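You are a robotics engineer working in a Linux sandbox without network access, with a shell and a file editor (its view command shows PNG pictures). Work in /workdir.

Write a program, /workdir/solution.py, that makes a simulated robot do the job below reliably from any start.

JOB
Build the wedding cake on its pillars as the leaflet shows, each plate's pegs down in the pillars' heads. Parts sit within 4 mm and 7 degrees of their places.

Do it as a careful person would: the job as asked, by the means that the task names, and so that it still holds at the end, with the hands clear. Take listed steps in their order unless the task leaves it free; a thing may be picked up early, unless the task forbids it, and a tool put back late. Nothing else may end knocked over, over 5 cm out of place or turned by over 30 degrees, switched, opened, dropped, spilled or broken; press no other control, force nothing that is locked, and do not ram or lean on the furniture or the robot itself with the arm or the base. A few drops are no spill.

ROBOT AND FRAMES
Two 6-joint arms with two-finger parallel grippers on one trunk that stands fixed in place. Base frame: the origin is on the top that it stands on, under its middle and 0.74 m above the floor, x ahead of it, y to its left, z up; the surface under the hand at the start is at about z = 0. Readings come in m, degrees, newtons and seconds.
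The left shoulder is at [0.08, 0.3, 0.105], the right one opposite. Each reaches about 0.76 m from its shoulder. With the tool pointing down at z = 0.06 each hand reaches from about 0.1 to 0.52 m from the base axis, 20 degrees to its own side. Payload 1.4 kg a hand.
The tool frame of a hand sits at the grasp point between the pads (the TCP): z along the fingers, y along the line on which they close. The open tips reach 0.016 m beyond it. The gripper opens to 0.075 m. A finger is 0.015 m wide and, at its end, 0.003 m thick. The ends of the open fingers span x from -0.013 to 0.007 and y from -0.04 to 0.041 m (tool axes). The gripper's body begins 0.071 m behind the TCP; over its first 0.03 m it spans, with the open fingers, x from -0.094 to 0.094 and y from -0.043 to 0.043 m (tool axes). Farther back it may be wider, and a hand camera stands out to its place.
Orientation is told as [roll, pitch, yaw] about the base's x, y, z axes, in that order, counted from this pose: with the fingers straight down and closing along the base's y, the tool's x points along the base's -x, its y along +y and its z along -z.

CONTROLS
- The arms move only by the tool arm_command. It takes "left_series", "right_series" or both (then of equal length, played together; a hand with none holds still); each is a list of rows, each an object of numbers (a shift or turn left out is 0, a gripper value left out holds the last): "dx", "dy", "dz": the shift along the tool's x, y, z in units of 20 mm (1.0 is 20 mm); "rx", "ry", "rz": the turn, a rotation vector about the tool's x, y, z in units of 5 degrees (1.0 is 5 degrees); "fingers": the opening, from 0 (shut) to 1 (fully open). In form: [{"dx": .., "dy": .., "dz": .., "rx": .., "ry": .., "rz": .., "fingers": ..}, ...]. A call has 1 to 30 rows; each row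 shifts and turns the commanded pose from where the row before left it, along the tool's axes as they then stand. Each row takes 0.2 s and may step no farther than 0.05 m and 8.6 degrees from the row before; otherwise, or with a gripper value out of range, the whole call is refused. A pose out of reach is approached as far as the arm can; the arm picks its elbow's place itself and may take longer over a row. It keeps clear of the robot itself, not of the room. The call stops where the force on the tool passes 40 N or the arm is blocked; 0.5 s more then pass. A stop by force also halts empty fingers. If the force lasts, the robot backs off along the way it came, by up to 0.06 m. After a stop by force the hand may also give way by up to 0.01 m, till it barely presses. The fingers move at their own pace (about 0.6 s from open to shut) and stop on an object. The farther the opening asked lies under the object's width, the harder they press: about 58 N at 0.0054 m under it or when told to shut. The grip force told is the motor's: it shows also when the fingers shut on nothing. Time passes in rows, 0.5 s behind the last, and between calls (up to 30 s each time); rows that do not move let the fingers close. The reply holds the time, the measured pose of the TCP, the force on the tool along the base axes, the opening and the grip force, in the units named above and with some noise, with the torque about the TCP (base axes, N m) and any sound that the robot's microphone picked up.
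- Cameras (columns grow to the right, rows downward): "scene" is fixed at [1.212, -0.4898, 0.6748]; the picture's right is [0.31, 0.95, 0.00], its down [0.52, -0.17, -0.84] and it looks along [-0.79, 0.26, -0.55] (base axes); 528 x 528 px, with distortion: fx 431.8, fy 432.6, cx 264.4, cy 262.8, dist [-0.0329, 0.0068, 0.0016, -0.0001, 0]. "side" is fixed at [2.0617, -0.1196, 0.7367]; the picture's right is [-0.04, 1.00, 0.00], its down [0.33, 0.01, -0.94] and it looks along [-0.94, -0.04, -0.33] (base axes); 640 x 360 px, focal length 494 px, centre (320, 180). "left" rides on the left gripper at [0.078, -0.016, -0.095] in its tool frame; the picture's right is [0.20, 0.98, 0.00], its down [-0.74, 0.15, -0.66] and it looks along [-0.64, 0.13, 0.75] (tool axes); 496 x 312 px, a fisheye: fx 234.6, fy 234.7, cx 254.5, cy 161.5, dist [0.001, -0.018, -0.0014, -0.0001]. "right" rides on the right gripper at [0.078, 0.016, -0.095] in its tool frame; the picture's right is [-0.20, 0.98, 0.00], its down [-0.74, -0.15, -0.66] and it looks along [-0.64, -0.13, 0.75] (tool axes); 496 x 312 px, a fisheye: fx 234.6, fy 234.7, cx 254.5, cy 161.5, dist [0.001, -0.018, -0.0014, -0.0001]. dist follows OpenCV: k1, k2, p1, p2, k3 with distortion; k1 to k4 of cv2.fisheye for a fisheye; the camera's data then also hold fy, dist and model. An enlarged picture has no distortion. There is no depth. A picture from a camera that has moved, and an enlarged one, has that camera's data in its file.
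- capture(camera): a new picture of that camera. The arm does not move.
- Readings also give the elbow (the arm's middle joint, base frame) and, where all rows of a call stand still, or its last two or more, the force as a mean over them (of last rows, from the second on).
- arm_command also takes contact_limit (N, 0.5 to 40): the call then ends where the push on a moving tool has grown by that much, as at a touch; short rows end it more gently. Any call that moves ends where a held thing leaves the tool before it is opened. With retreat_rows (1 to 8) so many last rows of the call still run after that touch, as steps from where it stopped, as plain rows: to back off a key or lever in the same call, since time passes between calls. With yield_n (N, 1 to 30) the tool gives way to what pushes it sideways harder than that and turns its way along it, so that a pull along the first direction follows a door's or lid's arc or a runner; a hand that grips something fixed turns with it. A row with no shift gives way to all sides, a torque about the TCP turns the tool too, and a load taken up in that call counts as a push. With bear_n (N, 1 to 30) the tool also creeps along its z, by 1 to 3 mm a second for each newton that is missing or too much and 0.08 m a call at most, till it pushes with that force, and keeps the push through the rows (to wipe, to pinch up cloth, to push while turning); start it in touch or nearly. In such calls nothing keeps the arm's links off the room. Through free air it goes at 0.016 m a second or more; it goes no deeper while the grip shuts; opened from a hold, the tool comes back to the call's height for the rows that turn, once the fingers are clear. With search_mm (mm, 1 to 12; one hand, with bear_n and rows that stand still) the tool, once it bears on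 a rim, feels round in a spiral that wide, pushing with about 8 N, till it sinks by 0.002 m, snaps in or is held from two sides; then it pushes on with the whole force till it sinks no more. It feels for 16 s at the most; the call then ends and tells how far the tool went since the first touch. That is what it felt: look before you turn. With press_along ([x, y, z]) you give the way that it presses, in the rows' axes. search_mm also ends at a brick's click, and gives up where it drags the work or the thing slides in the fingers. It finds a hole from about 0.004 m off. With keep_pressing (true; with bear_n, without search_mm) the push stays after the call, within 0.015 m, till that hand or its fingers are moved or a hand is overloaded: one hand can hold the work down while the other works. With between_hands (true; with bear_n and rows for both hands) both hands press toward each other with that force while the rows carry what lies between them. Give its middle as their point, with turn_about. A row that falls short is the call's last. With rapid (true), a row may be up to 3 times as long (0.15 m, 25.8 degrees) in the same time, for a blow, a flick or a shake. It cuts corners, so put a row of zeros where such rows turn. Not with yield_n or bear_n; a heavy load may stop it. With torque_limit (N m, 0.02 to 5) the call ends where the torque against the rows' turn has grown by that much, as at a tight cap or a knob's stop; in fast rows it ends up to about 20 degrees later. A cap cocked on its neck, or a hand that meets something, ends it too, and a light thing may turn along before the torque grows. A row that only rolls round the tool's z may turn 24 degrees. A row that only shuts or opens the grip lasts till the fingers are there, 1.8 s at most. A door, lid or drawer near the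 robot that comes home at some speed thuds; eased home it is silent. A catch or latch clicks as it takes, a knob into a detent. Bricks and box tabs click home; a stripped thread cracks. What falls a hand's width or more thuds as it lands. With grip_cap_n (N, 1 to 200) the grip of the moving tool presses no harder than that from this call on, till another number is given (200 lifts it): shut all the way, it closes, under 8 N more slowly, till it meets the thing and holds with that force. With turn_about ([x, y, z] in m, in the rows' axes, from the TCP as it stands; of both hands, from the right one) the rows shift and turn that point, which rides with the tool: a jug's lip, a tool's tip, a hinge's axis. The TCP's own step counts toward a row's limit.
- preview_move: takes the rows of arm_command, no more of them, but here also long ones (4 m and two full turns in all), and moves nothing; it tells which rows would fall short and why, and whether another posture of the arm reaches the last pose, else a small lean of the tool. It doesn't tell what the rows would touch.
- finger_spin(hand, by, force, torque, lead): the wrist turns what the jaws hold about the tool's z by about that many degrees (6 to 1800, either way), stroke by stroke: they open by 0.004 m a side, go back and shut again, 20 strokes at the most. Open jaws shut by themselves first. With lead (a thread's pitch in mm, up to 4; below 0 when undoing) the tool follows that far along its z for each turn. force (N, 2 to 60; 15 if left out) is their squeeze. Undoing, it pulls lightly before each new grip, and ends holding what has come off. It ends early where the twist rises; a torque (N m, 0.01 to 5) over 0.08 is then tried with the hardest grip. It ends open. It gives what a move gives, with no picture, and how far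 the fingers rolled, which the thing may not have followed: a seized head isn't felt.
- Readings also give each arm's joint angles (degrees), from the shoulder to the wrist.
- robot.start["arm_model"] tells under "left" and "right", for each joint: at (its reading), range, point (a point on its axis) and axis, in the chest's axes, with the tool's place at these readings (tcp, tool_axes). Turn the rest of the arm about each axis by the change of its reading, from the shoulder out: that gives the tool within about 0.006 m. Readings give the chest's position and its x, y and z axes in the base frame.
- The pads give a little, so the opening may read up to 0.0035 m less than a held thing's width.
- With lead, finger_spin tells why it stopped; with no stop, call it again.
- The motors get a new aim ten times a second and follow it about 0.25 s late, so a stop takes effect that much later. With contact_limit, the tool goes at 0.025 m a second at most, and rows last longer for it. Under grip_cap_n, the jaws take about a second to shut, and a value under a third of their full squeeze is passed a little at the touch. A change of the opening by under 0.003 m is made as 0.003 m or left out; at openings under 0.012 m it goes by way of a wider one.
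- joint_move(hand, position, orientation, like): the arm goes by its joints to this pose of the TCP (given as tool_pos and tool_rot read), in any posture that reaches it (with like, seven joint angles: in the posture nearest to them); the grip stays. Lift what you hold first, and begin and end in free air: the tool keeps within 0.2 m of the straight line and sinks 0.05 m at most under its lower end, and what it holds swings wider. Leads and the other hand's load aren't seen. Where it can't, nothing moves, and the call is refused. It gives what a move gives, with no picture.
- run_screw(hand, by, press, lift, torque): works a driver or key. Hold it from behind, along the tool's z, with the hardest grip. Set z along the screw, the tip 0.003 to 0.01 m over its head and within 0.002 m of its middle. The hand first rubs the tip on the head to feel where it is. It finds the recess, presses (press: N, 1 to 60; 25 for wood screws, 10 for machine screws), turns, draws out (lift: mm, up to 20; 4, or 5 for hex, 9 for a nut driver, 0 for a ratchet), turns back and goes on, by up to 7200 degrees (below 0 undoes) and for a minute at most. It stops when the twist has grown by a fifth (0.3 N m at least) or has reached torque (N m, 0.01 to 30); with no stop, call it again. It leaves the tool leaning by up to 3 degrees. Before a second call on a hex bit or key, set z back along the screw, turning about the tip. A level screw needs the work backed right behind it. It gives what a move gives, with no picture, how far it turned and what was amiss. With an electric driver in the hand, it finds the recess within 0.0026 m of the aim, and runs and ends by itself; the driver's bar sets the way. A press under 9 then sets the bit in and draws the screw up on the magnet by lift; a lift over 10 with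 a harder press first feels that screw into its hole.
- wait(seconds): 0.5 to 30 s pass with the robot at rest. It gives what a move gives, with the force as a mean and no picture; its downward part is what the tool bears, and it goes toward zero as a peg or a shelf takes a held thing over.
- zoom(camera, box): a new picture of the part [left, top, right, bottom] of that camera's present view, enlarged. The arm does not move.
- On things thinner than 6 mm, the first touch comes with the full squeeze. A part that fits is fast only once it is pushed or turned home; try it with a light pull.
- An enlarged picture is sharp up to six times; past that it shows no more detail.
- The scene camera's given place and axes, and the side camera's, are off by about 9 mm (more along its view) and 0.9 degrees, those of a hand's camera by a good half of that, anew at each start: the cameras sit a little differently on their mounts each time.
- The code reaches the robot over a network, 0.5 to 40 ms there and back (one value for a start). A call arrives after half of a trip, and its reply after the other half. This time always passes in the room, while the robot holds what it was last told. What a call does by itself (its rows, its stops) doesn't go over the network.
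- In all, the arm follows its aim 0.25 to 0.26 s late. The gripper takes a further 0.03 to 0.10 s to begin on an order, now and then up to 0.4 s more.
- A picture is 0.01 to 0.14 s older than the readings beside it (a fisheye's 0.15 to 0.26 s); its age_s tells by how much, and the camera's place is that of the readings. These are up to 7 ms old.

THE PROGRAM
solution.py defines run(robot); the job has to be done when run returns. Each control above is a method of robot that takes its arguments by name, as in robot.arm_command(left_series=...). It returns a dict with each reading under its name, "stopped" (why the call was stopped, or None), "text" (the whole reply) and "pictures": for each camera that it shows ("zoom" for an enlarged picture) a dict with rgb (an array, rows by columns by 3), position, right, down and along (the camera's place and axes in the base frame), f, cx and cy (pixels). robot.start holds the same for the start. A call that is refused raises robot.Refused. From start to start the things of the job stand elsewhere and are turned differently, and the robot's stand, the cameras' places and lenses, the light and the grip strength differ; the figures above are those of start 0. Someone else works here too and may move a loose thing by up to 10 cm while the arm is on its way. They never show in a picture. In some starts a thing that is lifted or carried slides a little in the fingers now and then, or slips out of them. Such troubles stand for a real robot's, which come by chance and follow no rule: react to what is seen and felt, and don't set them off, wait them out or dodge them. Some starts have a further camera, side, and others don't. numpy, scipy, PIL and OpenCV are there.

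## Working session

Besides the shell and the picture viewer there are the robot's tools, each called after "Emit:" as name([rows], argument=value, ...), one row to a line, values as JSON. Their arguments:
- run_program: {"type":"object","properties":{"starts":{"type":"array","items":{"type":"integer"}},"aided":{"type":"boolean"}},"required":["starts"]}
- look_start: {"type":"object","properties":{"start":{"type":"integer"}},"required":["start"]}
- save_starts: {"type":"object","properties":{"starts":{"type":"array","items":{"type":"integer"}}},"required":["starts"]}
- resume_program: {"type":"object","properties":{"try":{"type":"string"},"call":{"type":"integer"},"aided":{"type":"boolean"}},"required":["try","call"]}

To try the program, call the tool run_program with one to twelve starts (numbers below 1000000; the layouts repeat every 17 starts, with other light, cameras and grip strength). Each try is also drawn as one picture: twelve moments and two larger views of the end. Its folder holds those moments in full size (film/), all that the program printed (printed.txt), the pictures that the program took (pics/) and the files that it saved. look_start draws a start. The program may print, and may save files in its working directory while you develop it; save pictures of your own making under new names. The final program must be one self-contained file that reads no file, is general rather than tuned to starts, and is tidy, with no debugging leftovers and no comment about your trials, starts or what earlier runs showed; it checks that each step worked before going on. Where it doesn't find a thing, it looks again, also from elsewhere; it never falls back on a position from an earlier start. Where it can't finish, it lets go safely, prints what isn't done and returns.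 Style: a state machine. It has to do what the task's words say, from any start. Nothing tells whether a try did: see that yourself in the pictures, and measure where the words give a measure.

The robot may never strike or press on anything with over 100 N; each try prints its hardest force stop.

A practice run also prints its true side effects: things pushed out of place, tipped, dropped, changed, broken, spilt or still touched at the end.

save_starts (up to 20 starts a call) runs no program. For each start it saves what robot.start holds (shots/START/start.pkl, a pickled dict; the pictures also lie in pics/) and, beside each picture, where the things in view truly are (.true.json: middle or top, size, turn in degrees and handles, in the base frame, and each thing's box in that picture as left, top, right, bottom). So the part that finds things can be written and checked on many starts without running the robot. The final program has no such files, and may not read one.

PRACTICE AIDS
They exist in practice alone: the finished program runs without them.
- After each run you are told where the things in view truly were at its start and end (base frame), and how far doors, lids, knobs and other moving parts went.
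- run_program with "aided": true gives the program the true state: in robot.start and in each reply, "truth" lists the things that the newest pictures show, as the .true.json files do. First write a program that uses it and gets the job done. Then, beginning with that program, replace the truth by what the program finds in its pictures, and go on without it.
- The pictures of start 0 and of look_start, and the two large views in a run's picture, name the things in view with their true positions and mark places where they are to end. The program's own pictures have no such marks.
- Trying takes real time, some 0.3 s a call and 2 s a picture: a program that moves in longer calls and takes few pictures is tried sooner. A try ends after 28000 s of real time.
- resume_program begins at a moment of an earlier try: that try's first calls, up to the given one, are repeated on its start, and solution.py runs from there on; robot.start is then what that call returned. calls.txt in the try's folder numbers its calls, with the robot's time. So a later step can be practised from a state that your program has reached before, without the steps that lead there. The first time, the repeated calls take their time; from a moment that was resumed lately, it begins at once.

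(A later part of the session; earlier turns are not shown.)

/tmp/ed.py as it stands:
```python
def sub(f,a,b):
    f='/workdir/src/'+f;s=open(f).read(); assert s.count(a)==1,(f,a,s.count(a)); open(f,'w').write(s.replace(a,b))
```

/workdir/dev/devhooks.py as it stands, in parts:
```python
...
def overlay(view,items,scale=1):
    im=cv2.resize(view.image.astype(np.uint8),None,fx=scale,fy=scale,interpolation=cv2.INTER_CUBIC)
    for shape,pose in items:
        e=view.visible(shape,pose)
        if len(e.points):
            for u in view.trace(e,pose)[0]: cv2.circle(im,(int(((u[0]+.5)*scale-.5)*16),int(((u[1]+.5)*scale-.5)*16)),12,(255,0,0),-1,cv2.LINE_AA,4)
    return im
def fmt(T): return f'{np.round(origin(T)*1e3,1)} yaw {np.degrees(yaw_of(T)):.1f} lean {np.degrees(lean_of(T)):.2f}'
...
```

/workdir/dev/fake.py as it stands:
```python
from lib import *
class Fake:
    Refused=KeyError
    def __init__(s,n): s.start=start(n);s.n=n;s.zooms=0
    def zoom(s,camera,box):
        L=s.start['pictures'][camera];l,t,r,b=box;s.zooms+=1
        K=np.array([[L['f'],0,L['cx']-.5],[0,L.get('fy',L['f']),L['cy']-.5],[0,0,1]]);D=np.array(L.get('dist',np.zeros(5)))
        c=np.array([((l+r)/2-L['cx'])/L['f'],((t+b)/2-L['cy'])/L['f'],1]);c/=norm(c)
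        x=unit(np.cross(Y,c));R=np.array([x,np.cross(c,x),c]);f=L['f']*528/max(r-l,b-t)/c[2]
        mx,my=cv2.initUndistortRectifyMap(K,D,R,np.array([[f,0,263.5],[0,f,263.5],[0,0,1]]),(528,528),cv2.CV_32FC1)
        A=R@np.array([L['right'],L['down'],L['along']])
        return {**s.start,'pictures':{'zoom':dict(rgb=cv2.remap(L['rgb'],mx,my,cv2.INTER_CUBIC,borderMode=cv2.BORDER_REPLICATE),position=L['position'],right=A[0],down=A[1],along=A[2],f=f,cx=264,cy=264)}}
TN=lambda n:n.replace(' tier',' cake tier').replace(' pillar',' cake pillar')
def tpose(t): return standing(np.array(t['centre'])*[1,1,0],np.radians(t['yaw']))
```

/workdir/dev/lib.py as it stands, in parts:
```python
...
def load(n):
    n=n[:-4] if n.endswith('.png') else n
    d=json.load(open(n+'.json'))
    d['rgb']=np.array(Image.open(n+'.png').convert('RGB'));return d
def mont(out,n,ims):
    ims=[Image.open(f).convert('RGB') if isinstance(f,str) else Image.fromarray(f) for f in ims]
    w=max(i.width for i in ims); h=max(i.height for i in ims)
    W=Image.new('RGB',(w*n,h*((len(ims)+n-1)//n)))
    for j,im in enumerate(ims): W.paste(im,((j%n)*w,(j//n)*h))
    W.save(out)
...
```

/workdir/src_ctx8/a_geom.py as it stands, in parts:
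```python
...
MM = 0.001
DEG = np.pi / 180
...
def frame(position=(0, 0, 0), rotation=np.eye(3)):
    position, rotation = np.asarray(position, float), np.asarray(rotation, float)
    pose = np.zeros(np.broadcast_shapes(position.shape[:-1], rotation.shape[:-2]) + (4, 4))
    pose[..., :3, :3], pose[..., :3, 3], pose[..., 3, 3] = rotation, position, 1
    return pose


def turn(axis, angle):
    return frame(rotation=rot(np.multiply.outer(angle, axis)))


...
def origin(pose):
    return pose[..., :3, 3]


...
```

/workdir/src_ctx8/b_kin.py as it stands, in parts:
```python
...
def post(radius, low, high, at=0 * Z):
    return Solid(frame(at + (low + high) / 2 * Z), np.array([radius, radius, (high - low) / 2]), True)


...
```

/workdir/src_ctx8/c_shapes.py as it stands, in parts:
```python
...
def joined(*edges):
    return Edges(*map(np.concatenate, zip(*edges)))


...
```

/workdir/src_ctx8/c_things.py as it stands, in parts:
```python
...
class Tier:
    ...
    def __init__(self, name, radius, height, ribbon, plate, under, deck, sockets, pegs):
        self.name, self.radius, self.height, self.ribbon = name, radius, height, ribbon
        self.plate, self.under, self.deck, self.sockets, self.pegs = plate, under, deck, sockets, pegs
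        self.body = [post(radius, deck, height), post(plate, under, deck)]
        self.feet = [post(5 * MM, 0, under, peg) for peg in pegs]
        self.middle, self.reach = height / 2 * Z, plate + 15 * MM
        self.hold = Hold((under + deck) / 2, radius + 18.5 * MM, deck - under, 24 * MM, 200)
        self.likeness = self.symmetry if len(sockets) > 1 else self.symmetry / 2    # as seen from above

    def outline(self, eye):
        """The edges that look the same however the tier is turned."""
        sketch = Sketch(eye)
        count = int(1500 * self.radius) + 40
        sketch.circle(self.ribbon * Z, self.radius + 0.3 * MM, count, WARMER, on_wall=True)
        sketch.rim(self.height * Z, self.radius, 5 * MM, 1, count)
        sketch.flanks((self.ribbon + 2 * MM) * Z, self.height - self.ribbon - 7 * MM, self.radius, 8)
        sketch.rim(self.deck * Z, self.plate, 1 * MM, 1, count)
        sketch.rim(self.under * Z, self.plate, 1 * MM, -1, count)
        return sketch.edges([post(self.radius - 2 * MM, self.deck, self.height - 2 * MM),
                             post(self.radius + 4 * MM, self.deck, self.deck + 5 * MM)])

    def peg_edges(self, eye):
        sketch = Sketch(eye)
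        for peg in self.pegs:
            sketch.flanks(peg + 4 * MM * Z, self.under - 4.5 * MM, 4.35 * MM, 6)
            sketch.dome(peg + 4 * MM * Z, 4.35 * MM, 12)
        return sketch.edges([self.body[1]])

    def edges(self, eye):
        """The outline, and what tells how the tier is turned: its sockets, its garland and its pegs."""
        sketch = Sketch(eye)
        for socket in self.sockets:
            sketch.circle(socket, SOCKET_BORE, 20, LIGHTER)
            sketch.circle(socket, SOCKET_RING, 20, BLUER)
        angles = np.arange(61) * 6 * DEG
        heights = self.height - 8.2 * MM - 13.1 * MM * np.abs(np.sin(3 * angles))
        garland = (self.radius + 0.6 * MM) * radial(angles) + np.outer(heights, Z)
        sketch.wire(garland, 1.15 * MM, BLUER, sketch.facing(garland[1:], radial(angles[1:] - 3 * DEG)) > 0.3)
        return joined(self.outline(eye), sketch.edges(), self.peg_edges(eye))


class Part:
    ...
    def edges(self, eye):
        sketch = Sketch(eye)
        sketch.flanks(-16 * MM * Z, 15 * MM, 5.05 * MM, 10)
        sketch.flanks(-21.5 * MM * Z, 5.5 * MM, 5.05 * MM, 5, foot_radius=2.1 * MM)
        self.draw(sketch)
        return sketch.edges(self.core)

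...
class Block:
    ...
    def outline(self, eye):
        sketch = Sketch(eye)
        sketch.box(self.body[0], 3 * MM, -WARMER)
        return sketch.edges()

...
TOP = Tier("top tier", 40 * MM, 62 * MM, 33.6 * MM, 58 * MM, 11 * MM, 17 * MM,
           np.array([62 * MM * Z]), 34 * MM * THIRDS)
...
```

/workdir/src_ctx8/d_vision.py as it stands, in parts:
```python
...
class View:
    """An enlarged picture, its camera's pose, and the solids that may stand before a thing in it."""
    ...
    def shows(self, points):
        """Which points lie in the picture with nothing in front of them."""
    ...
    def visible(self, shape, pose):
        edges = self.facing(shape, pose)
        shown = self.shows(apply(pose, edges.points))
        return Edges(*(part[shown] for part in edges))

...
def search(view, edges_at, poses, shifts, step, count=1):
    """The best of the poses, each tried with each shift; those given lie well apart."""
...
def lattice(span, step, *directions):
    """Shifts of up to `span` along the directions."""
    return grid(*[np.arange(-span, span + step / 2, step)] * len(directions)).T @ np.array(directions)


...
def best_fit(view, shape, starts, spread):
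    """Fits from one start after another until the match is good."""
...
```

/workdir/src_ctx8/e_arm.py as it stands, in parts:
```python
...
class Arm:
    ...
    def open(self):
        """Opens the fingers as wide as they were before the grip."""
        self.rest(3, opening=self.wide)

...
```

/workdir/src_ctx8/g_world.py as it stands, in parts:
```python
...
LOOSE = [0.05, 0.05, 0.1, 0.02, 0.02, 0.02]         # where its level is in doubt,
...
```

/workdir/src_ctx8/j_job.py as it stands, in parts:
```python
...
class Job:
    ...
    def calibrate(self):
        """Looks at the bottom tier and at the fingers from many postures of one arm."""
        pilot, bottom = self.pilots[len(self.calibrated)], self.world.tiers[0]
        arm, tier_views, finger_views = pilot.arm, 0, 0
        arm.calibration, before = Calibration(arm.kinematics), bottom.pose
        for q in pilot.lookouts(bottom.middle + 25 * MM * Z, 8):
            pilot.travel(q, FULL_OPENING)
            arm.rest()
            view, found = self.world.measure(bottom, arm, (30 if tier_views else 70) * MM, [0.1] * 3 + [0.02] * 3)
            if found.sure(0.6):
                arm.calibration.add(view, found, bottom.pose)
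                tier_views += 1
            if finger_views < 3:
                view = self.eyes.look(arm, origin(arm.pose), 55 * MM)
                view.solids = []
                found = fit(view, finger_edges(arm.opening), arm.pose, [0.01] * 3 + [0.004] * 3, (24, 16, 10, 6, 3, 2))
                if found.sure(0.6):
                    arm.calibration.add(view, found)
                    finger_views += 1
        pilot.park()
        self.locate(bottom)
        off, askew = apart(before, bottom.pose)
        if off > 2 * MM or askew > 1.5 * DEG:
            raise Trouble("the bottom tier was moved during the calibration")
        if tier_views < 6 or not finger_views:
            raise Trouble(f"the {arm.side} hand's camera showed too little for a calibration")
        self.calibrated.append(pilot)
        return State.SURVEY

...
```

```bash
cd /workdir; ls runs/019_start46/film runs/019_start46/*.png 2>/dev/null; ls runs/019_start46 | grep pkl | head -40; cat dev/devhooks.py; sed -n 1,200p dev/t15.py
```

```text
runs/019_start46/film.png

runs/019_start46/film:
00_0s.png
01_55s.png
02_98s.png
03_160s.png
04_229s.png
05_356s.png
06_494s.png
07_720s.png
08_790s.png
09_891s.png
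10_1026s.png
11_1163s.png
123_seek_top_tier_scene.pkl
124_seek_top_tier_scene.pkl
125_seek_top_tier_scene.pkl
126_seek_top_tier_scene.pkl
127_seek_top_tier_scene.pkl
128_seek_top_tier_scene.pkl
129_seek_top_tier_scene.pkl
130_seek_top_tier_right.pkl
131_seek_top_tier_right.pkl
132_seek_top_tier_right.pkl
133_seek_top_tier_right.pkl
134_seek_top_tier_right.pkl
135_seek_top_tier_right.pkl
136_seek_top_tier_right.pkl
137_seek_top_tier_right.pkl
138_seek_top_tier_right.pkl
139_seek_top_tier_right.pkl
140_seek_top_tier_right.pkl
141_seek_top_tier_right.pkl
145_seek_top_tier_scene.pkl
146_seek_top_tier_scene.pkl
147_seek_top_tier_scene.pkl
148_seek_top_tier_scene.pkl
149_seek_top_tier_scene.pkl
150_seek_top_tier_scene.pkl
151_seek_top_tier_scene.pkl
152_seek_top_tier_right.pkl
153_seek_top_tier_right.pkl
154_seek_top_tier_right.pkl
155_seek_top_tier_right.pkl
156_seek_top_tier_right.pkl
157_seek_top_tier_right.pkl
158_seek_top_tier_right.pkl
159_seek_top_tier_right.pkl
160_seek_top_tier_right.pkl
161_seek_top_tier_right.pkl
162_seek_top_tier_right.pkl
163_seek_top_tier_right.pkl
167_seek_top_tier_scene.pkl
168_seek_top_tier_scene.pkl


# ---- dev hooks
import json as _json, pickle as _pickle, time as _time
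from PIL import Image as _Image
np.set_printoptions(precision=4,suppress=True,linewidth=200)
_LOG=open('log.txt','w')
def log(*a): print(*a,file=_LOG); _LOG.flush()
def save(name,view,arm=None,truth=None):
    _Image.fromarray(view.image.astype(np.uint8)).save(name+'.png')
    d=dict(f=view.focal,cx=view.centre[0]+.5,cy=view.centre[1]+.5,pose=view.pose.tolist(),truth=truth)
    if arm: d.update(tool=arm.pose.tolist(),reading=arm.reading.tolist(),opening=arm.opening,errors=arm.calibration.errors.tolist())
    _json.dump(d,open(name+'.json','w'))
def overlay(view,items,scale=1):
    im=cv2.resize(view.image.astype(np.uint8),None,fx=scale,fy=scale,interpolation=cv2.INTER_CUBIC)
    for shape,pose in items:
        e=view.visible(shape,pose)
        if len(e.points):
            for u in view.trace(e,pose)[0]: cv2.circle(im,(int(((u[0]+.5)*scale-.5)*16),int(((u[1]+.5)*scale-.5)*16)),12,(255,0,0),-1,cv2.LINE_AA,4)
    return im
def fmt(T): return f'{np.round(origin(T)*1e3,1)} yaw {np.degrees(yaw_of(T)):.1f} lean {np.degrees(lean_of(T)):.2f}'
def diff(A,B):
    return f'{np.round((origin(A)-origin(B))*1e3,1)} {np.round(np.degrees(Rotation.from_matrix(A[:3,:3]@B[:3,:3].T).as_rotvec()),2)}'
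def show(arm,tag=''):
    r=arm.link.reply;s=arm.side; log(tag,s,'t',r['time'],'p',np.round(origin(arm.pose)*1e3,1),'read-cmd',diff(arm.reading,arm.command),'F',r[s+'_force'],'T',r[s+'_torque'],'w',r[s+'_grip_width'],r[s+'_finger_force'],r['stopped'] or '')
from fake import *
import time
QUICK=os.environ.get('Q')
def setq(L,arm,q):
    T=arm.kinematics.forward(q);L.reply={**L.reply,arm.side+'_tool_pos':origin(T),arm.side+'_tool_rot':Rotation.from_matrix((T@turn(Y,-np.pi))[:3,:3]).as_euler('xyz',degrees=True)};arm.command=arm.reading
def world(n,seed=None):
    J=Job(Fake(n));L=J.eyes.link;arms=J.arms;W=J.world;t=truth(n)
    for th in W.things[:6]: W.stand(th,tpose(t[TN(th.kind.name)][0]))
    if seed is not None:
        rng=np.random.default_rng(seed);th=W.things[1+rng.integers(5)];P=th.pose
        while 1:
            th.put(frame(rng.uniform(.04,.1)*radial(np.array(rng.uniform(0,7))))@P@turn(Z,rng.uniform(-.3,.3)))
            b=th.solids()[-1];pts=b.rims() if b.round else apply(b.pose,(grid([-1,-.5,0,.5,1],[-1,0,1],[-1,1]).T*b.half))
            if clearance(pts,0,W.solids(W.group(th))+[World.MAST,post(.07,0,1,np.array([.06,-.3,0]))])>.005 and (pts[:,0]+pts[:,1]).max()<.49: break
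        print('moved',th.kind.name,diff(th.pose,P))
    for a in arms: setq(L,a,Pilot.PARKED)
    return J
def hd(T): return np.degrees(np.arctan2(T[1,2],T[0,2])).round()
def sim(n,seed=None):
    J=world(n,seed);L=J.eyes.link;arms=J.arms;W=J.world;P=J.pilots;t0=time.time();o=[]
    def go(p,T,w=.03):
        q=p.arm.calibration.joints(T) if T.shape==(4,4) else T;r=p.route(q,w);setq(L,p.arm,q);return len(r)
    for st in J.steps:
      try:
        if isinstance(st.kind,Tier):
          th=J.thing=[x for x in W.tiers if x.kind is st.kind][0];J.nudges=0
          if QUICK=='h': th.carrier,th.local=st.carrier,frame(st.seat)
          else:
            while J.clear_way() is State.NUDGE:
                nd=J.plan;J.nudges+=1;go(P[0],raised(backed(nd.tool,.025),.09),.056);nd.thing.put(frame(nd.distance*heading_of(nd.tool))@nd.thing.pose);setq(L,arms[0],Pilot.PARKED);o.append(f'NUDGE {nd.thing.kind.name[:3]} {nd.cost:.1f} {nd.distance} h{hd(nd.tool)}')
            pl=J.plan
            _,T,ah,ri=pl;G=inv(th.pose)@T
            q=arms[0].calibration.joints(T);gap=clearance(*arms[0].calibration.spheres(q),P[0].obstacles()+[World.TABLE])
            k=[go(P[0],raised(backed(T,.022),.09))]
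            E=lifting(T,ah,ri,[1])[0];setq(L,arms[0],arms[0].calibration.joints(E));th.carrier=arms[0];th.local=inv(st.kind.hold.grip(np.arctan2(G[1,2],G[0,2]),np.pi/2,np.sign(G[2,1])*np.pi/2))
            H,G2=plan_handover(P[0],P[1],st,th);k+=[go(P[0],H@inv(th.local)),go(P[1],H@G2@frame(-.05*Z))];setq(L,arms[1],arms[1].calibration.joints(H@G2));setq(L,arms[0],arms[0].calibration.joints(arms[0].pose@frame(-.05*Z)));hr=hd(arms[0].pose);th.put(H,arms[1]);k+=[go(P[0],Pilot.PARKED)]
            c,S=best_seat(P[1],st,th,G2,.024);k+=[go(P[1],raised(st.carrier.pose@S@G2,.05))];th.carrier,th.local=st.carrier,S;G2=inv(frame(st.seat))@S@G2;th.local=frame(st.seat);setq(L,arms[1],arms[1].calibration.joints(th.pose@G2@frame(-.05*Z)));k+=[go(P[1],Pilot.PARKED)]
            o.append(f'| {st.kind.name[:3]} e{np.degrees(np.arcsin(-T[2,2])):.0f}/{pl.cost:.1f} gap{gap*1e3:.0f} seat {c:.1f} k{np.degrees(yaw_of(S)):.0f}')
        elif QUICK and not(QUICK=='h' and st.kind is HEART): th=[x for x in W.parts if x.kind is st.kind and x not in J.done][0];th.carrier,th.local=st.carrier,frame(st.seat)
        else:
            pk=plan_pick(P,st,[x for x in W.parts if x.kind is st.kind and x not in J.done]);p=pk.pilot;th=pk.thing;k=[go(p,raised(th.pose@turn(Z,pk.spin)@pk.grip,.07))]
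            th.carrier,th.local=p.arm,inv(pk.grip);c,S=best_seat(p,st,th,pk.grip,pk.hold.opening);k+=[go(p,raised(st.carrier.pose@S@pk.grip,.062))];th.carrier,th.local=st.carrier,S;k+=[go(p,Pilot.PARKED)]
            o.append(f'{st.kind.name[0]}{st.kind.holds.index(pk.hold) if pk.hold is st.kind.holds[0] else 1}:{p.arm.side[0]}{180-np.degrees(lean_of(pk.grip)):.0f}/{pk.cost:.0f}'+(f' spin{np.degrees(pk.spin):.0f} yaw{np.degrees(yaw_of(S)):.0f}' if st.kind is HEART else ''))
        J.done.append(th)
        while st.kind is HEART and not J.faces_front():
            pk=plan_turn(P,th);go(pk.pilot,raised(th.pose@turn(Z,pk.spin)@pk.grip,.07));th.local=th.local@turn(Z,pk.spin);go(pk.pilot,Pilot.PARKED);o.append(f'T:{pk.pilot.arm.side[0]}{180-np.degrees(lean_of(pk.grip)):.0f}/{pk.cost:.0f} {np.degrees(pk.spin):.0f}')
      except Trouble as e: o.append(f'FAIL {st.kind.name} {e}');break
    print(n,f'{time.time()-t0:.0f}s',*o,flush=True)
if __name__=='__main__':
    for a in sys.argv[1:]: sim(*map(int,a.split(':')))
```

View /workdir/runs/019_start46/film.png

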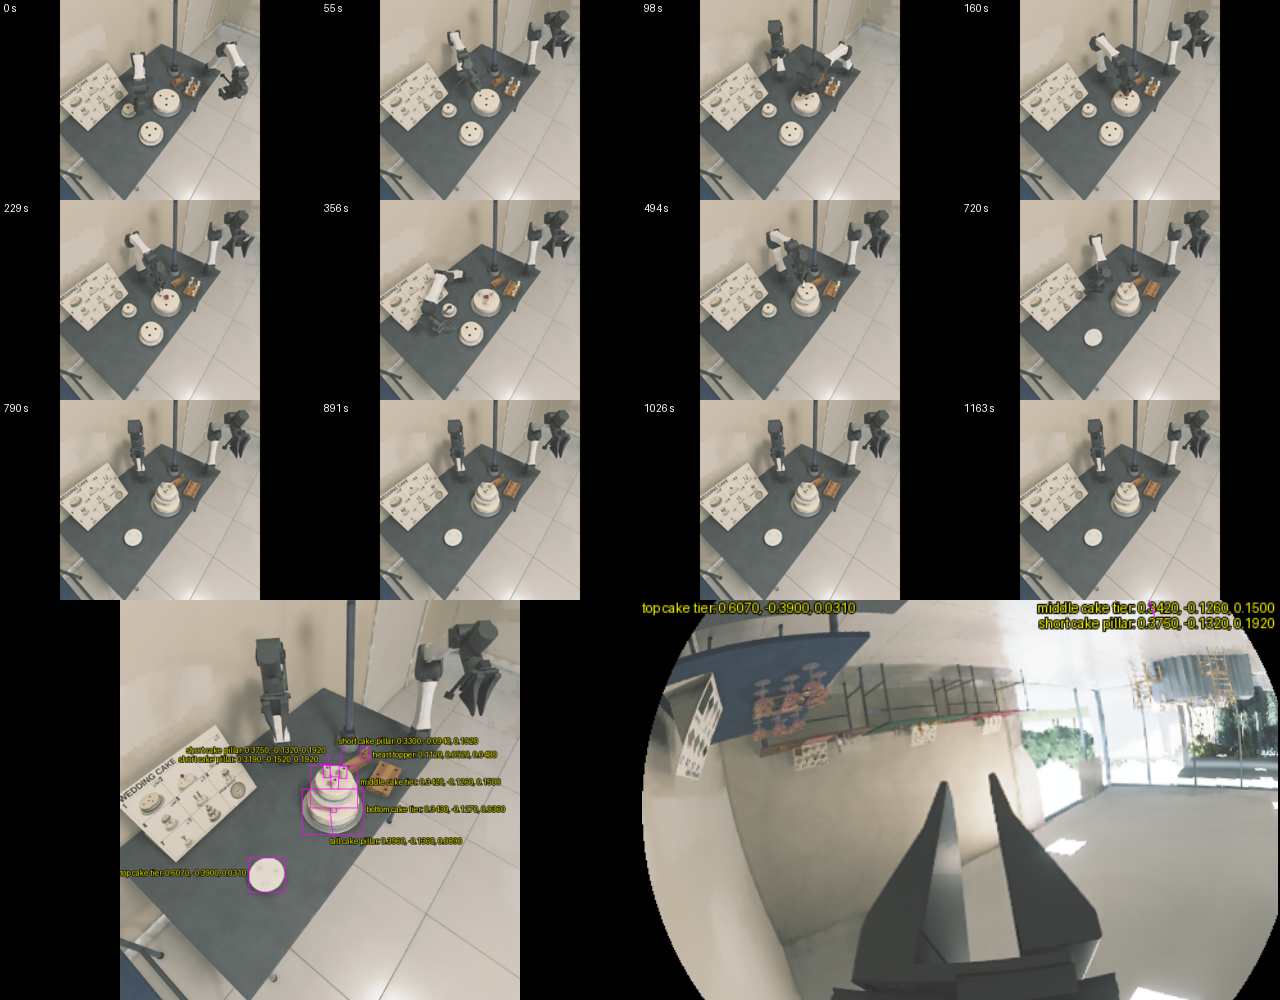

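```bash
cd /workdir; cat dev/fake.py; grep -n "pinch" -A14 runs/019_start46/log.txt | sed -n 30,75p | cut -c1-230
```

```text
from lib import *
class Fake:
    Refused=KeyError
    def __init__(s,n): s.start=start(n);s.n=n;s.zooms=0
    def zoom(s,camera,box):
        L=s.start['pictures'][camera];l,t,r,b=box;s.zooms+=1
        K=np.array([[L['f'],0,L['cx']-.5],[0,L.get('fy',L['f']),L['cy']-.5],[0,0,1]]);D=np.array(L.get('dist',np.zeros(5)))
        c=np.array([((l+r)/2-L['cx'])/L['f'],((t+b)/2-L['cy'])/L['f'],1]);c/=norm(c)
        x=unit(np.cross(Y,c));R=np.array([x,np.cross(c,x),c]);f=L['f']*528/max(r-l,b-t)/c[2]
        mx,my=cv2.initUndistortRectifyMap(K,D,R,np.array([[f,0,263.5],[0,f,263.5],[0,0,1]]),(528,528),cv2.CV_32FC1)
        A=R@np.array([L['right'],L['down'],L['along']])
        return {**s.start,'pictures':{'zoom':dict(rgb=cv2.remap(L['rgb'],mx,my,cv2.INTER_CUBIC,borderMode=cv2.BORDER_REPLICATE),position=L['position'],right=A[0],down=A[1],along=A[2],f=f,cx=264,cy=264)}}
TN=lambda n:n.replace(' tier',' cake tier').replace(' pillar',' cake pillar')
def tpose(t): return standing(np.array(t['centre'])*[1,1,0],np.radians(t['yaw']))
380-== hand_over 4 t 383.6 cpu 80
381-    route right 1 [-19.   3. 150. -69.  46.  94.]
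382-      play10  right t 390.4 p [ 459.6 -279.8  173.9] read-cmd [  1.3   0.1 -10.7] [-0.49  2.25  0.24] F [0.5, -1.0, -1.3] T [-0.31, 0.21, -0.02] w 0.0046 56.8 
383-      play1  right t 391.1 p [ 459.5 -279.5  174. ] read-cmd [  1.2   0.4 -10.6] [-0.54  2.11  0.33] F [1.6, -0.7, -3.6] T [-0.27, 0.17, 0.05] w 0.0046 56.7 
384-   079_hand_over_middle_tier_right s=0.84 n=166 sh=0.70 [ 499.6 -199.4  157.3] yaw 105.4 lean 2.23 d [ 0.1 -0.  -0.3] [-0.14  0.08  0.07]  inhand [ 52.2 -17.1  72.8]
385-    route left 2 [-25.  37. 103. -48. 141. -93.]
386-      play25 24 left t 397.1 p [464.3 -63.4 172.6] read-cmd [ 1.8 -0.6  1.4] [-0.05  0.04  0.19] F [-3.2, 1.5, 2.0] T [0.04, 0.03, 0.03] w 0.0243 0.0 
387-      play1  left t 397.8 p [462.7 -62.4 170.8] read-cmd [ 1.5 -0.3  0.9] [-0.15  0.27  0.09] F [-0.2, -0.1, 0.3] T [0.0, 0.03, 0.04] w 0.0243 0.1 
388-      play1  left t 398.5 p [462.3 -63.  171. ] read-cmd [ 0.8 -0.6  0.7] [-0.13  0.45  0.01] F [-5.9, 2.7, 1.5] T [-0.02, -0.06, 0.08] w 0.0243 0.1 
389-      play1  left t 399.3 p [462.3 -63.1 171.5] read-cmd [ 0.1 -0.9  1. ] [-0.22  0.19 -0.05] F [-1.1, 0.0, 0.9] T [0.0, 0.04, 0.0] w 0.0243 0.1 
390-      play1  left t 400.0 p [463.4 -62.3 170.9] read-cmd [ 0.6 -0.4  0.6] [-0.32  0.16 -0.01] F [-3.0, 0.5, 1.3] T [0.01, 0.02, 0.02] w 0.0243 0.0 
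391-      play1  left t 400.7 p [463.4 -62.3 170.9] read-cmd [ 0.6 -0.4  0.6] [-0.32  0.16 -0.01] F [-2.0, 0.8, 0.3] T [0.01, 0.06, 0.07] w 0.0243 0.0 
392-   080_hand_over_middle_tier_left s=0.86 n=279 sh=1.00 [ 499.8 -199.9  156. ] yaw 106.0 lean 1.97 d [-0.2 -0.5 -1.4] [ 1.14 -0.15  0.64]  
393-      play4  left t 402.4 p [469.5 -93.7 171.5] read-cmd [ 0.3 -0.3  0.3] [-0.01  0.14  0.1 ] F [2.6, -1.6, -3.3] T [-0.09, -0.04, -0.08] w 0.0243 0.0 
--
651:== pinch 8 t 648.2 cpu 121
652-    route right 1 [-32. -18. 152. -17.  89.  89.]
653-      play16 18 right t 654.0 p [ 411.  -452.6  108.7] read-cmd [ 0.1 -1.8 -0. ] [-0.04  0.19  0.43] F [4.9, -2.3, 0.3] T [-0.04, -0.04, -0.1] w 0.02 0.0 
654-      play1  right t 655.3 p [ 410.7 -450.9  107. ] read-cmd [-0.1 -1.9 -1.7] [0.44 0.08 0.47] F [0.3, -1.8, 0.8] T [0.0, 0.07, 0.02] w 0.02 0.0 
655-      play1  right t 656.0 p [ 410.3 -451.4  109.5] read-cmd [-0.8 -2.4 -0.5] [ 0.27 -0.06  0.09] F [-1.7, 1.9, -3.3] T [-0.05, -0.08, -0.07] w 0.02 0.0 
656-      play1  right t 656.8 p [ 411.1 -449.9  108. ] read-cmd [-0.6 -1.4 -1.1] [ 0.4  -0.14  0.14] F [0.0, -0.7, 1.5] T [-0.02, 0.01, 0.01] w 0.02 0.1 
657-      play1  right t 657.5 p [ 410.9 -450.8  108.7] read-cmd [-0.7 -1.4 -0.9] [ 0.48 -0.24 -0.01] F [0.4, 0.1, -1.3] T [-0.01, -0.02, -0.01] w 0.02 0.1 
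658-      play1  right t 658.2 p [ 411.  -450.9  108.7] read-cmd [-0.6 -1.5 -0.9] [ 0.48 -0.24 -0.01] F [1.5, 0.6, -1.8] T [-0.03, -0.03, 0.01] w 0.02 0.1 
659:   118_pinch_top_tier_right s=0.90 n=253 sh=1.00 [ 488.8 -451.4    1.7] yaw 131.8 lean 0.55 d [0.6 0.6 1.7] [-0.51  0.19  0.34]  
660-      play8  right t 660.5 p [ 411.8 -450.1   51.1] read-cmd [-0.  -0.9 -0.1] [ 0.33 -0.2   0.22] F [-0.2, -1.3, 3.4] T [0.07, 0.08, 0.06] w 0.02 0.0 
661-      play1  right t 661.2 p [ 411.6 -450.1   50. ] read-cmd [ 0.1 -0.7 -0.4] [ 0.28 -0.09  0.39] F [3.6, -2.6, -2.7] T [0.01, -0.05, 0.05] w 0.02 0.0 
662-      play1  right t 662.0 p [ 411.6 -450.2   50. ] read-cmd [ 0.1 -0.8 -0.4] [ 0.28 -0.09  0.39] F [1.4, -0.5, 0.2] T [-0.02, 0.01, 0.01] w 0.02 0.1 
663:   119_pinch_top_tier_right s=0.88 n=218 sh=0.84 [ 489.4 -450.7    1. ] yaw 131.9 lean 0.58 d [ 0.6  0.7 -0.7] [0.   0.08 0.17]  
664-      play3  right t 663.3 p [ 411.8 -449.4   32.2] read-cmd [-0.2 -0.5  0.3] [0.09 0.1  0.32] F [-0.5, -0.8, 3.8] T [0.0, 0.12, 0.05] w 0.02 0.0 
665-      play1  right t 664.0 p [ 411.4 -449.    31. ] read-cmd [-0.8  0.1 -0.4] [0.32 0.26 0.28] F [-0.6, 0.0, 1.2] T [-0.05, 0.01, -0.01] w 0.02 0.0 
666-      play1  right t 664.7 p [ 412.5 -450.2   25. ] read-cmd [-0.5 -0.5  0.1] [0.29 0.13 0.31] F [-0.4, 0.4, 2.0] T [-0.01, 0.08, 0.01] w 0.02 0.0 
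667-      play1  right t 665.5 p [ 412.5 -450.1   25. ] read-cmd [-0.2 -0.9  0.5] [0.27 0.04 0.33] F [-0.2, 0.3, 2.3] T [0.0, 0.03, -0.03] w 0.02 0.0 
668-      play1  right t 666.2 p [ 411.4 -449.8   23.7] read-cmd [-0.9 -1.  -0.4] [0.29 0.03 0.26] F [0.0, 0.9, 2.3] T [0.02, 0.05, 0.01] w 0.02 0.1 
669-      play1  right t 666.9 p [ 412.2 -448.6   24.1] read-cmd [-0.8  0.  -0.7] [0.22 0.05 0.31] F [-0.2, -0.9, -0.7] T [-0.02, -0.03, 0.01] w 0.02 0.1 
670-      play4  right t 668.2 p [ 414.4 -450.2   19.2] read-cmd [ 1.3 -1.4  4.5] [-0.3  -1.03  0.41] F [-3.5, 0.8, 5.4] T [0.02, 0.12, -0.03] w 0.02 0.1 
671-      play2  right t 669.1 p [ 413.1 -448.6   24.1] read-cmd [ 0.1  0.  -0.7] [ 0.31 -0.    0.31] F [1.2, -1.3, -5.1] T [-0.05, -0.09, 0.0] w 0.02 0.1 
672-      play1  right t 669.9 p [ 415.9 -452.    21.7] read-cmd [-0.5  0.  -0.8] [ 0.46 -0.01  0.24] F [-1.6, 1.9, 1.7] T [0.03, 0.05, 0.01] w 0.02 0.1 
673-      play1  right t 670.6 p [ 415.9 -452.    21.7] read-cmd [-1.1 -0.  -0.8] [ 0.57 -0.01  0.2 ] F [-1.9, 1.8, 0.9] T [0.01, 0.05, -0.03] w 0.02 0.0 
674-      play2  right t 671.5 p [ 424.  -455.6   23.2] read-cmd [-0.7  0.2  0.7] [ 0.44 -0.29  0.23] F [-2.1, 1.5, 1.6] T [-0.04, -0.05, 0.0] w 0.02 0.1 
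675-      play1  right t 672.2 p [ 424.2 -456.2   21.5] read-cmd [-0.  -0.4  0.3] [ 0.54 -0.15  0.25] F [-2.2, 1.5, 2.2] T [0.07, 0.03, 0.02] w 0.02 0.0 
676-      play1  right t 672.9 p [ 430.6 -459.8   22. ] read-cmd [-0.  -0.6  0.5] [ 0.56 -0.17  0.29] F [-3.3, 1.1, 2.2] T [0.02, -0.06, 0.04] w 0.02 0.0 
677-      play3  right t 674.1 p [ 436.3 -461.8   19.5] read-cmd [ 2.  -0.9  3.4] [ 0.03 -0.9   0.12] F [-6.5, 0.5, 7.5] T [0.04, 0.17, 0.04] w 0.02 0.0 
--
681:!! TROUBLE pinch the right arm stopped: stopped in row 24 (right hand): the held thing left the tool; the commanded pose is now the measured one
682-== recover 8 t 683.0 cpu 122
683-      play3 18 right t 684.3 p [ 431.4 -461.7  147.7] read-cmd [-0.1 -0.1 -1.1] [0.05 0.09 0.  ] F [-0.4, 0.9, 1.3] T [0.03, -0.01, 0.0] w 0.0181 0.0 
```

```bash
cd /workdir; cat dev/lib.py; exec 2>&1; python3 - <<'E'
exec(open('/tmp/ed.py').read())
sub('j_job.py','if off > 2 * MM or askew > 1.5 * DEG:','if off > 4 * MM or askew > 2 * DEG:')
E
grep -n "calibrate" -B1 -A3 runs/019_start48/log.txt | grep -i "bottom_tier_scene\|TROUBLE" | cut -c1-200; cat /tmp/mont.py
```

```text
import glob,json,pickle,sys
from PIL import Image
_src=''.join(open(f).read() for f in sorted(glob.glob('/workdir/src/[a-z]_*.py')))
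open('/tmp/_all.py','w').write(_src)
exec(compile(_src,'/tmp/_all.py','exec'))
np.set_printoptions(precision=4,suppress=True,linewidth=200)
def start(s): return pickle.load(open(f'/workdir/shots/{s}/start.pkl','rb'))
def truth(s):
    d={}
    for f in sorted(glob.glob(f'/workdir/shots/{s}/pics/000_*.true.json')):
        for t in json.load(open(f))['things']: d[(t['name'],tuple(np.round(t['centre'],3)))]=t
    o={}
    for t in d.values(): o.setdefault(t['name'],[]).append(t)
    return o
def load(n):
    n=n[:-4] if n.endswith('.png') else n
    d=json.load(open(n+'.json'))
    d['rgb']=np.array(Image.open(n+'.png').convert('RGB'));return d
def mont(out,n,ims):
    ims=[Image.open(f).convert('RGB') if isinstance(f,str) else Image.fromarray(f) for f in ims]
    w=max(i.width for i in ims); h=max(i.height for i in ims)
    W=Image.new('RGB',(w*n,h*((len(ims)+n-1)//n)))
    for j,im in enumerate(ims): W.paste(im,((j%n)*w,(j//n)*h))
    W.save(out)
import os
_d=os.getcwd();os.chdir('/tmp');exec(open('/workdir/dev/devhooks.py').read());os.chdir(_d)
def lview(n):
    d=load(n);v=View(d,np.array(d['pose']) if 'pose' in d else stated_pose(d));v.d=d;return v
53:   018_calibrate_bottom_tier_scene s=0.85 n=526 sh=1.00 [373.5 -97.   -1.6] yaw 143.4 lean 0.14 d [ 0.7 -0.2 -1.6] [ 0.04  0.13 -0.  ]  
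54:!! TROUBLE calibrate the bottom tier was moved during the calibration
97:   033_calibrate_bottom_tier_scene s=0.83 n=526 sh=1.00 [373.6 -97.   -1.5] yaw 143.4 lean 0.13 d [-1.1  0.4 -1.5] [0.04 0.12 0.  ]  
137:   045_calibrate_bottom_tier_scene s=0.83 n=526 sh=1.00 [373.7 -97.1  -1.4] yaw 143.4 lean 0.12 d [-1.1  0.4 -1.4] [ 0.04  0.12 -0.  ]  
import sys
from PIL import Image
out=sys.argv[1]; n=int(sys.argv[2]); fs=sys.argv[3:]
ims=[Image.open(f).convert('RGB') for f in fs]
w=max(i.width for i in ims); h=max(i.height for i in ims)
W=Image.new('RGB',(w*n,h*((len(ims)+n-1)//n)))
for j,im in enumerate(ims): W.paste(im,((j%n)*w,(j//n)*h))
W.save(out)
```

```bash
cd /workdir; python3 - <<'E'
exec(open('/tmp/ed.py').read())
sub('c_things.py','''        return sketch.edges([post(self.radius - 2 * MM, self.deck, self.height - 2 * MM),
                             post(self.radius + 4 * MM, self.deck, self.deck + 5 * MM)])''','''        return sketch.edges(self.core)''')
sub('c_things.py','''        self.feet = [post(5 * MM, 0, under, peg) for peg in pegs]
''','''        self.core = [post(radius - 2 * MM, deck, height - 2 * MM), post(radius + 4 * MM, deck, deck + 5 * MM),
                     post(plate - 2 * MM, under + 1 * MM, deck - 1 * MM)]
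        self.feet = [post(5 * MM, 0, under, peg) for peg in pegs]
''')
sub('c_things.py','return joined(self.outline(eye), sketch.edges(), self.peg_edges(eye))','return joined(self.outline(eye), sketch.edges(self.core[2:]), self.peg_edges(eye))')
E
cat > dev/t32.py <<'E'
from lib import *
def pv(f):
    im,focal,c,pose,solids,P=pickle.load(open(f,'rb'))
    v=View(dict(rgb=im,f=focal,cx=c[0]+.5,cy=c[1]+.5),pose);v.solids=[(Solid if n=='Solid' else Balls)(*s) for n,s in solids];return v
if __name__=='__main__':
  ims=[]
  for f in sorted(glob.glob('/workdir/runs/019_start46/1[2-4]*_seek_top_tier_*.pkl'))[:19]:
    v=pv(f);P=frame([.614,-.391,.062])@turn(X,np.pi)
    if not v.shows(origin(P)[None]).all(): continue
    st=search(v,lambda at:v.visible(TOP.edges,at),P@turn(Z,np.arange(-60,60,4)*DEG),lattice(.012,.001,X,Y),.001,3)
    F=best_fit(v,TOP.edges,st,LOOSE);G=best_fit(v,TOP.outline,st,LOOSE)
    print(f[-30:],round(F.support,2),F.count,round(F.shown,2),fmt(F.pose),'| outline',round(G.support,2),G.count,fmt(G.pose));ims.append(overlay(v,[(TOP.edges,F.pose)]))
  mont('/tmp/m.png',3,ims[:9])
E
cd dev; python3 t32.py
```

```text
46/124_seek_top_tier_scene.pkl 0.9 172 1.0 [ 614.2 -390.7   63.8] yaw -45.2 lean 179.94 | outline 0.99 100 [ 614.2 -390.6   63.9] yaw -48.0 lean 179.90
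46/126_seek_top_tier_scene.pkl 0.9 172 1.0 [ 614.1 -390.7   63.7] yaw -45.2 lean 179.96 | outline 1.0 100 [ 614.2 -390.6   63.9] yaw -48.0 lean 179.92
46/130_seek_top_tier_right.pkl 0.78 283 1.0 [ 611.6 -389.4   61.8] yaw -45.1 lean 179.45 | outline 0.48 180 [ 613.1 -389.7   63. ] yaw -36.0 lean 177.30
46/131_seek_top_tier_right.pkl 0.41 294 1.0 [ 612.4 -389.6   63.4] yaw -45.3 lean 177.04 | outline 0.49 180 [ 612.8 -389.7   63.2] yaw -44.0 lean 177.24
46/136_seek_top_tier_right.pkl 0.85 320 1.0 [ 612.1 -391.4   59.6] yaw -45.3 lean 179.44 | outline 0.88 204 [ 612.4 -391.3   59.5] yaw -44.0 lean 179.46
46/137_seek_top_tier_right.pkl 0.85 320 1.0 [ 612.3 -391.3   59.5] yaw -45.3 lean 179.56 | outline 0.42 205 [ 612.3 -391.3   61.7] yaw -44.0 lean 176.79
46/138_seek_top_tier_right.pkl 0.87 320 1.0 [ 612.6 -391.4   59.5] yaw -45.3 lean 179.57 | outline 0.53 204 [ 612.9 -391.4   61.6] yaw -44.0 lean 176.93
46/141_seek_top_tier_right.pkl 0.84 320 1.0 [ 612.  -391.6   59.7] yaw -45.3 lean 179.45 | outline 0.86 204 [ 612.2 -391.7   59.6] yaw -44.0 lean 179.47
```

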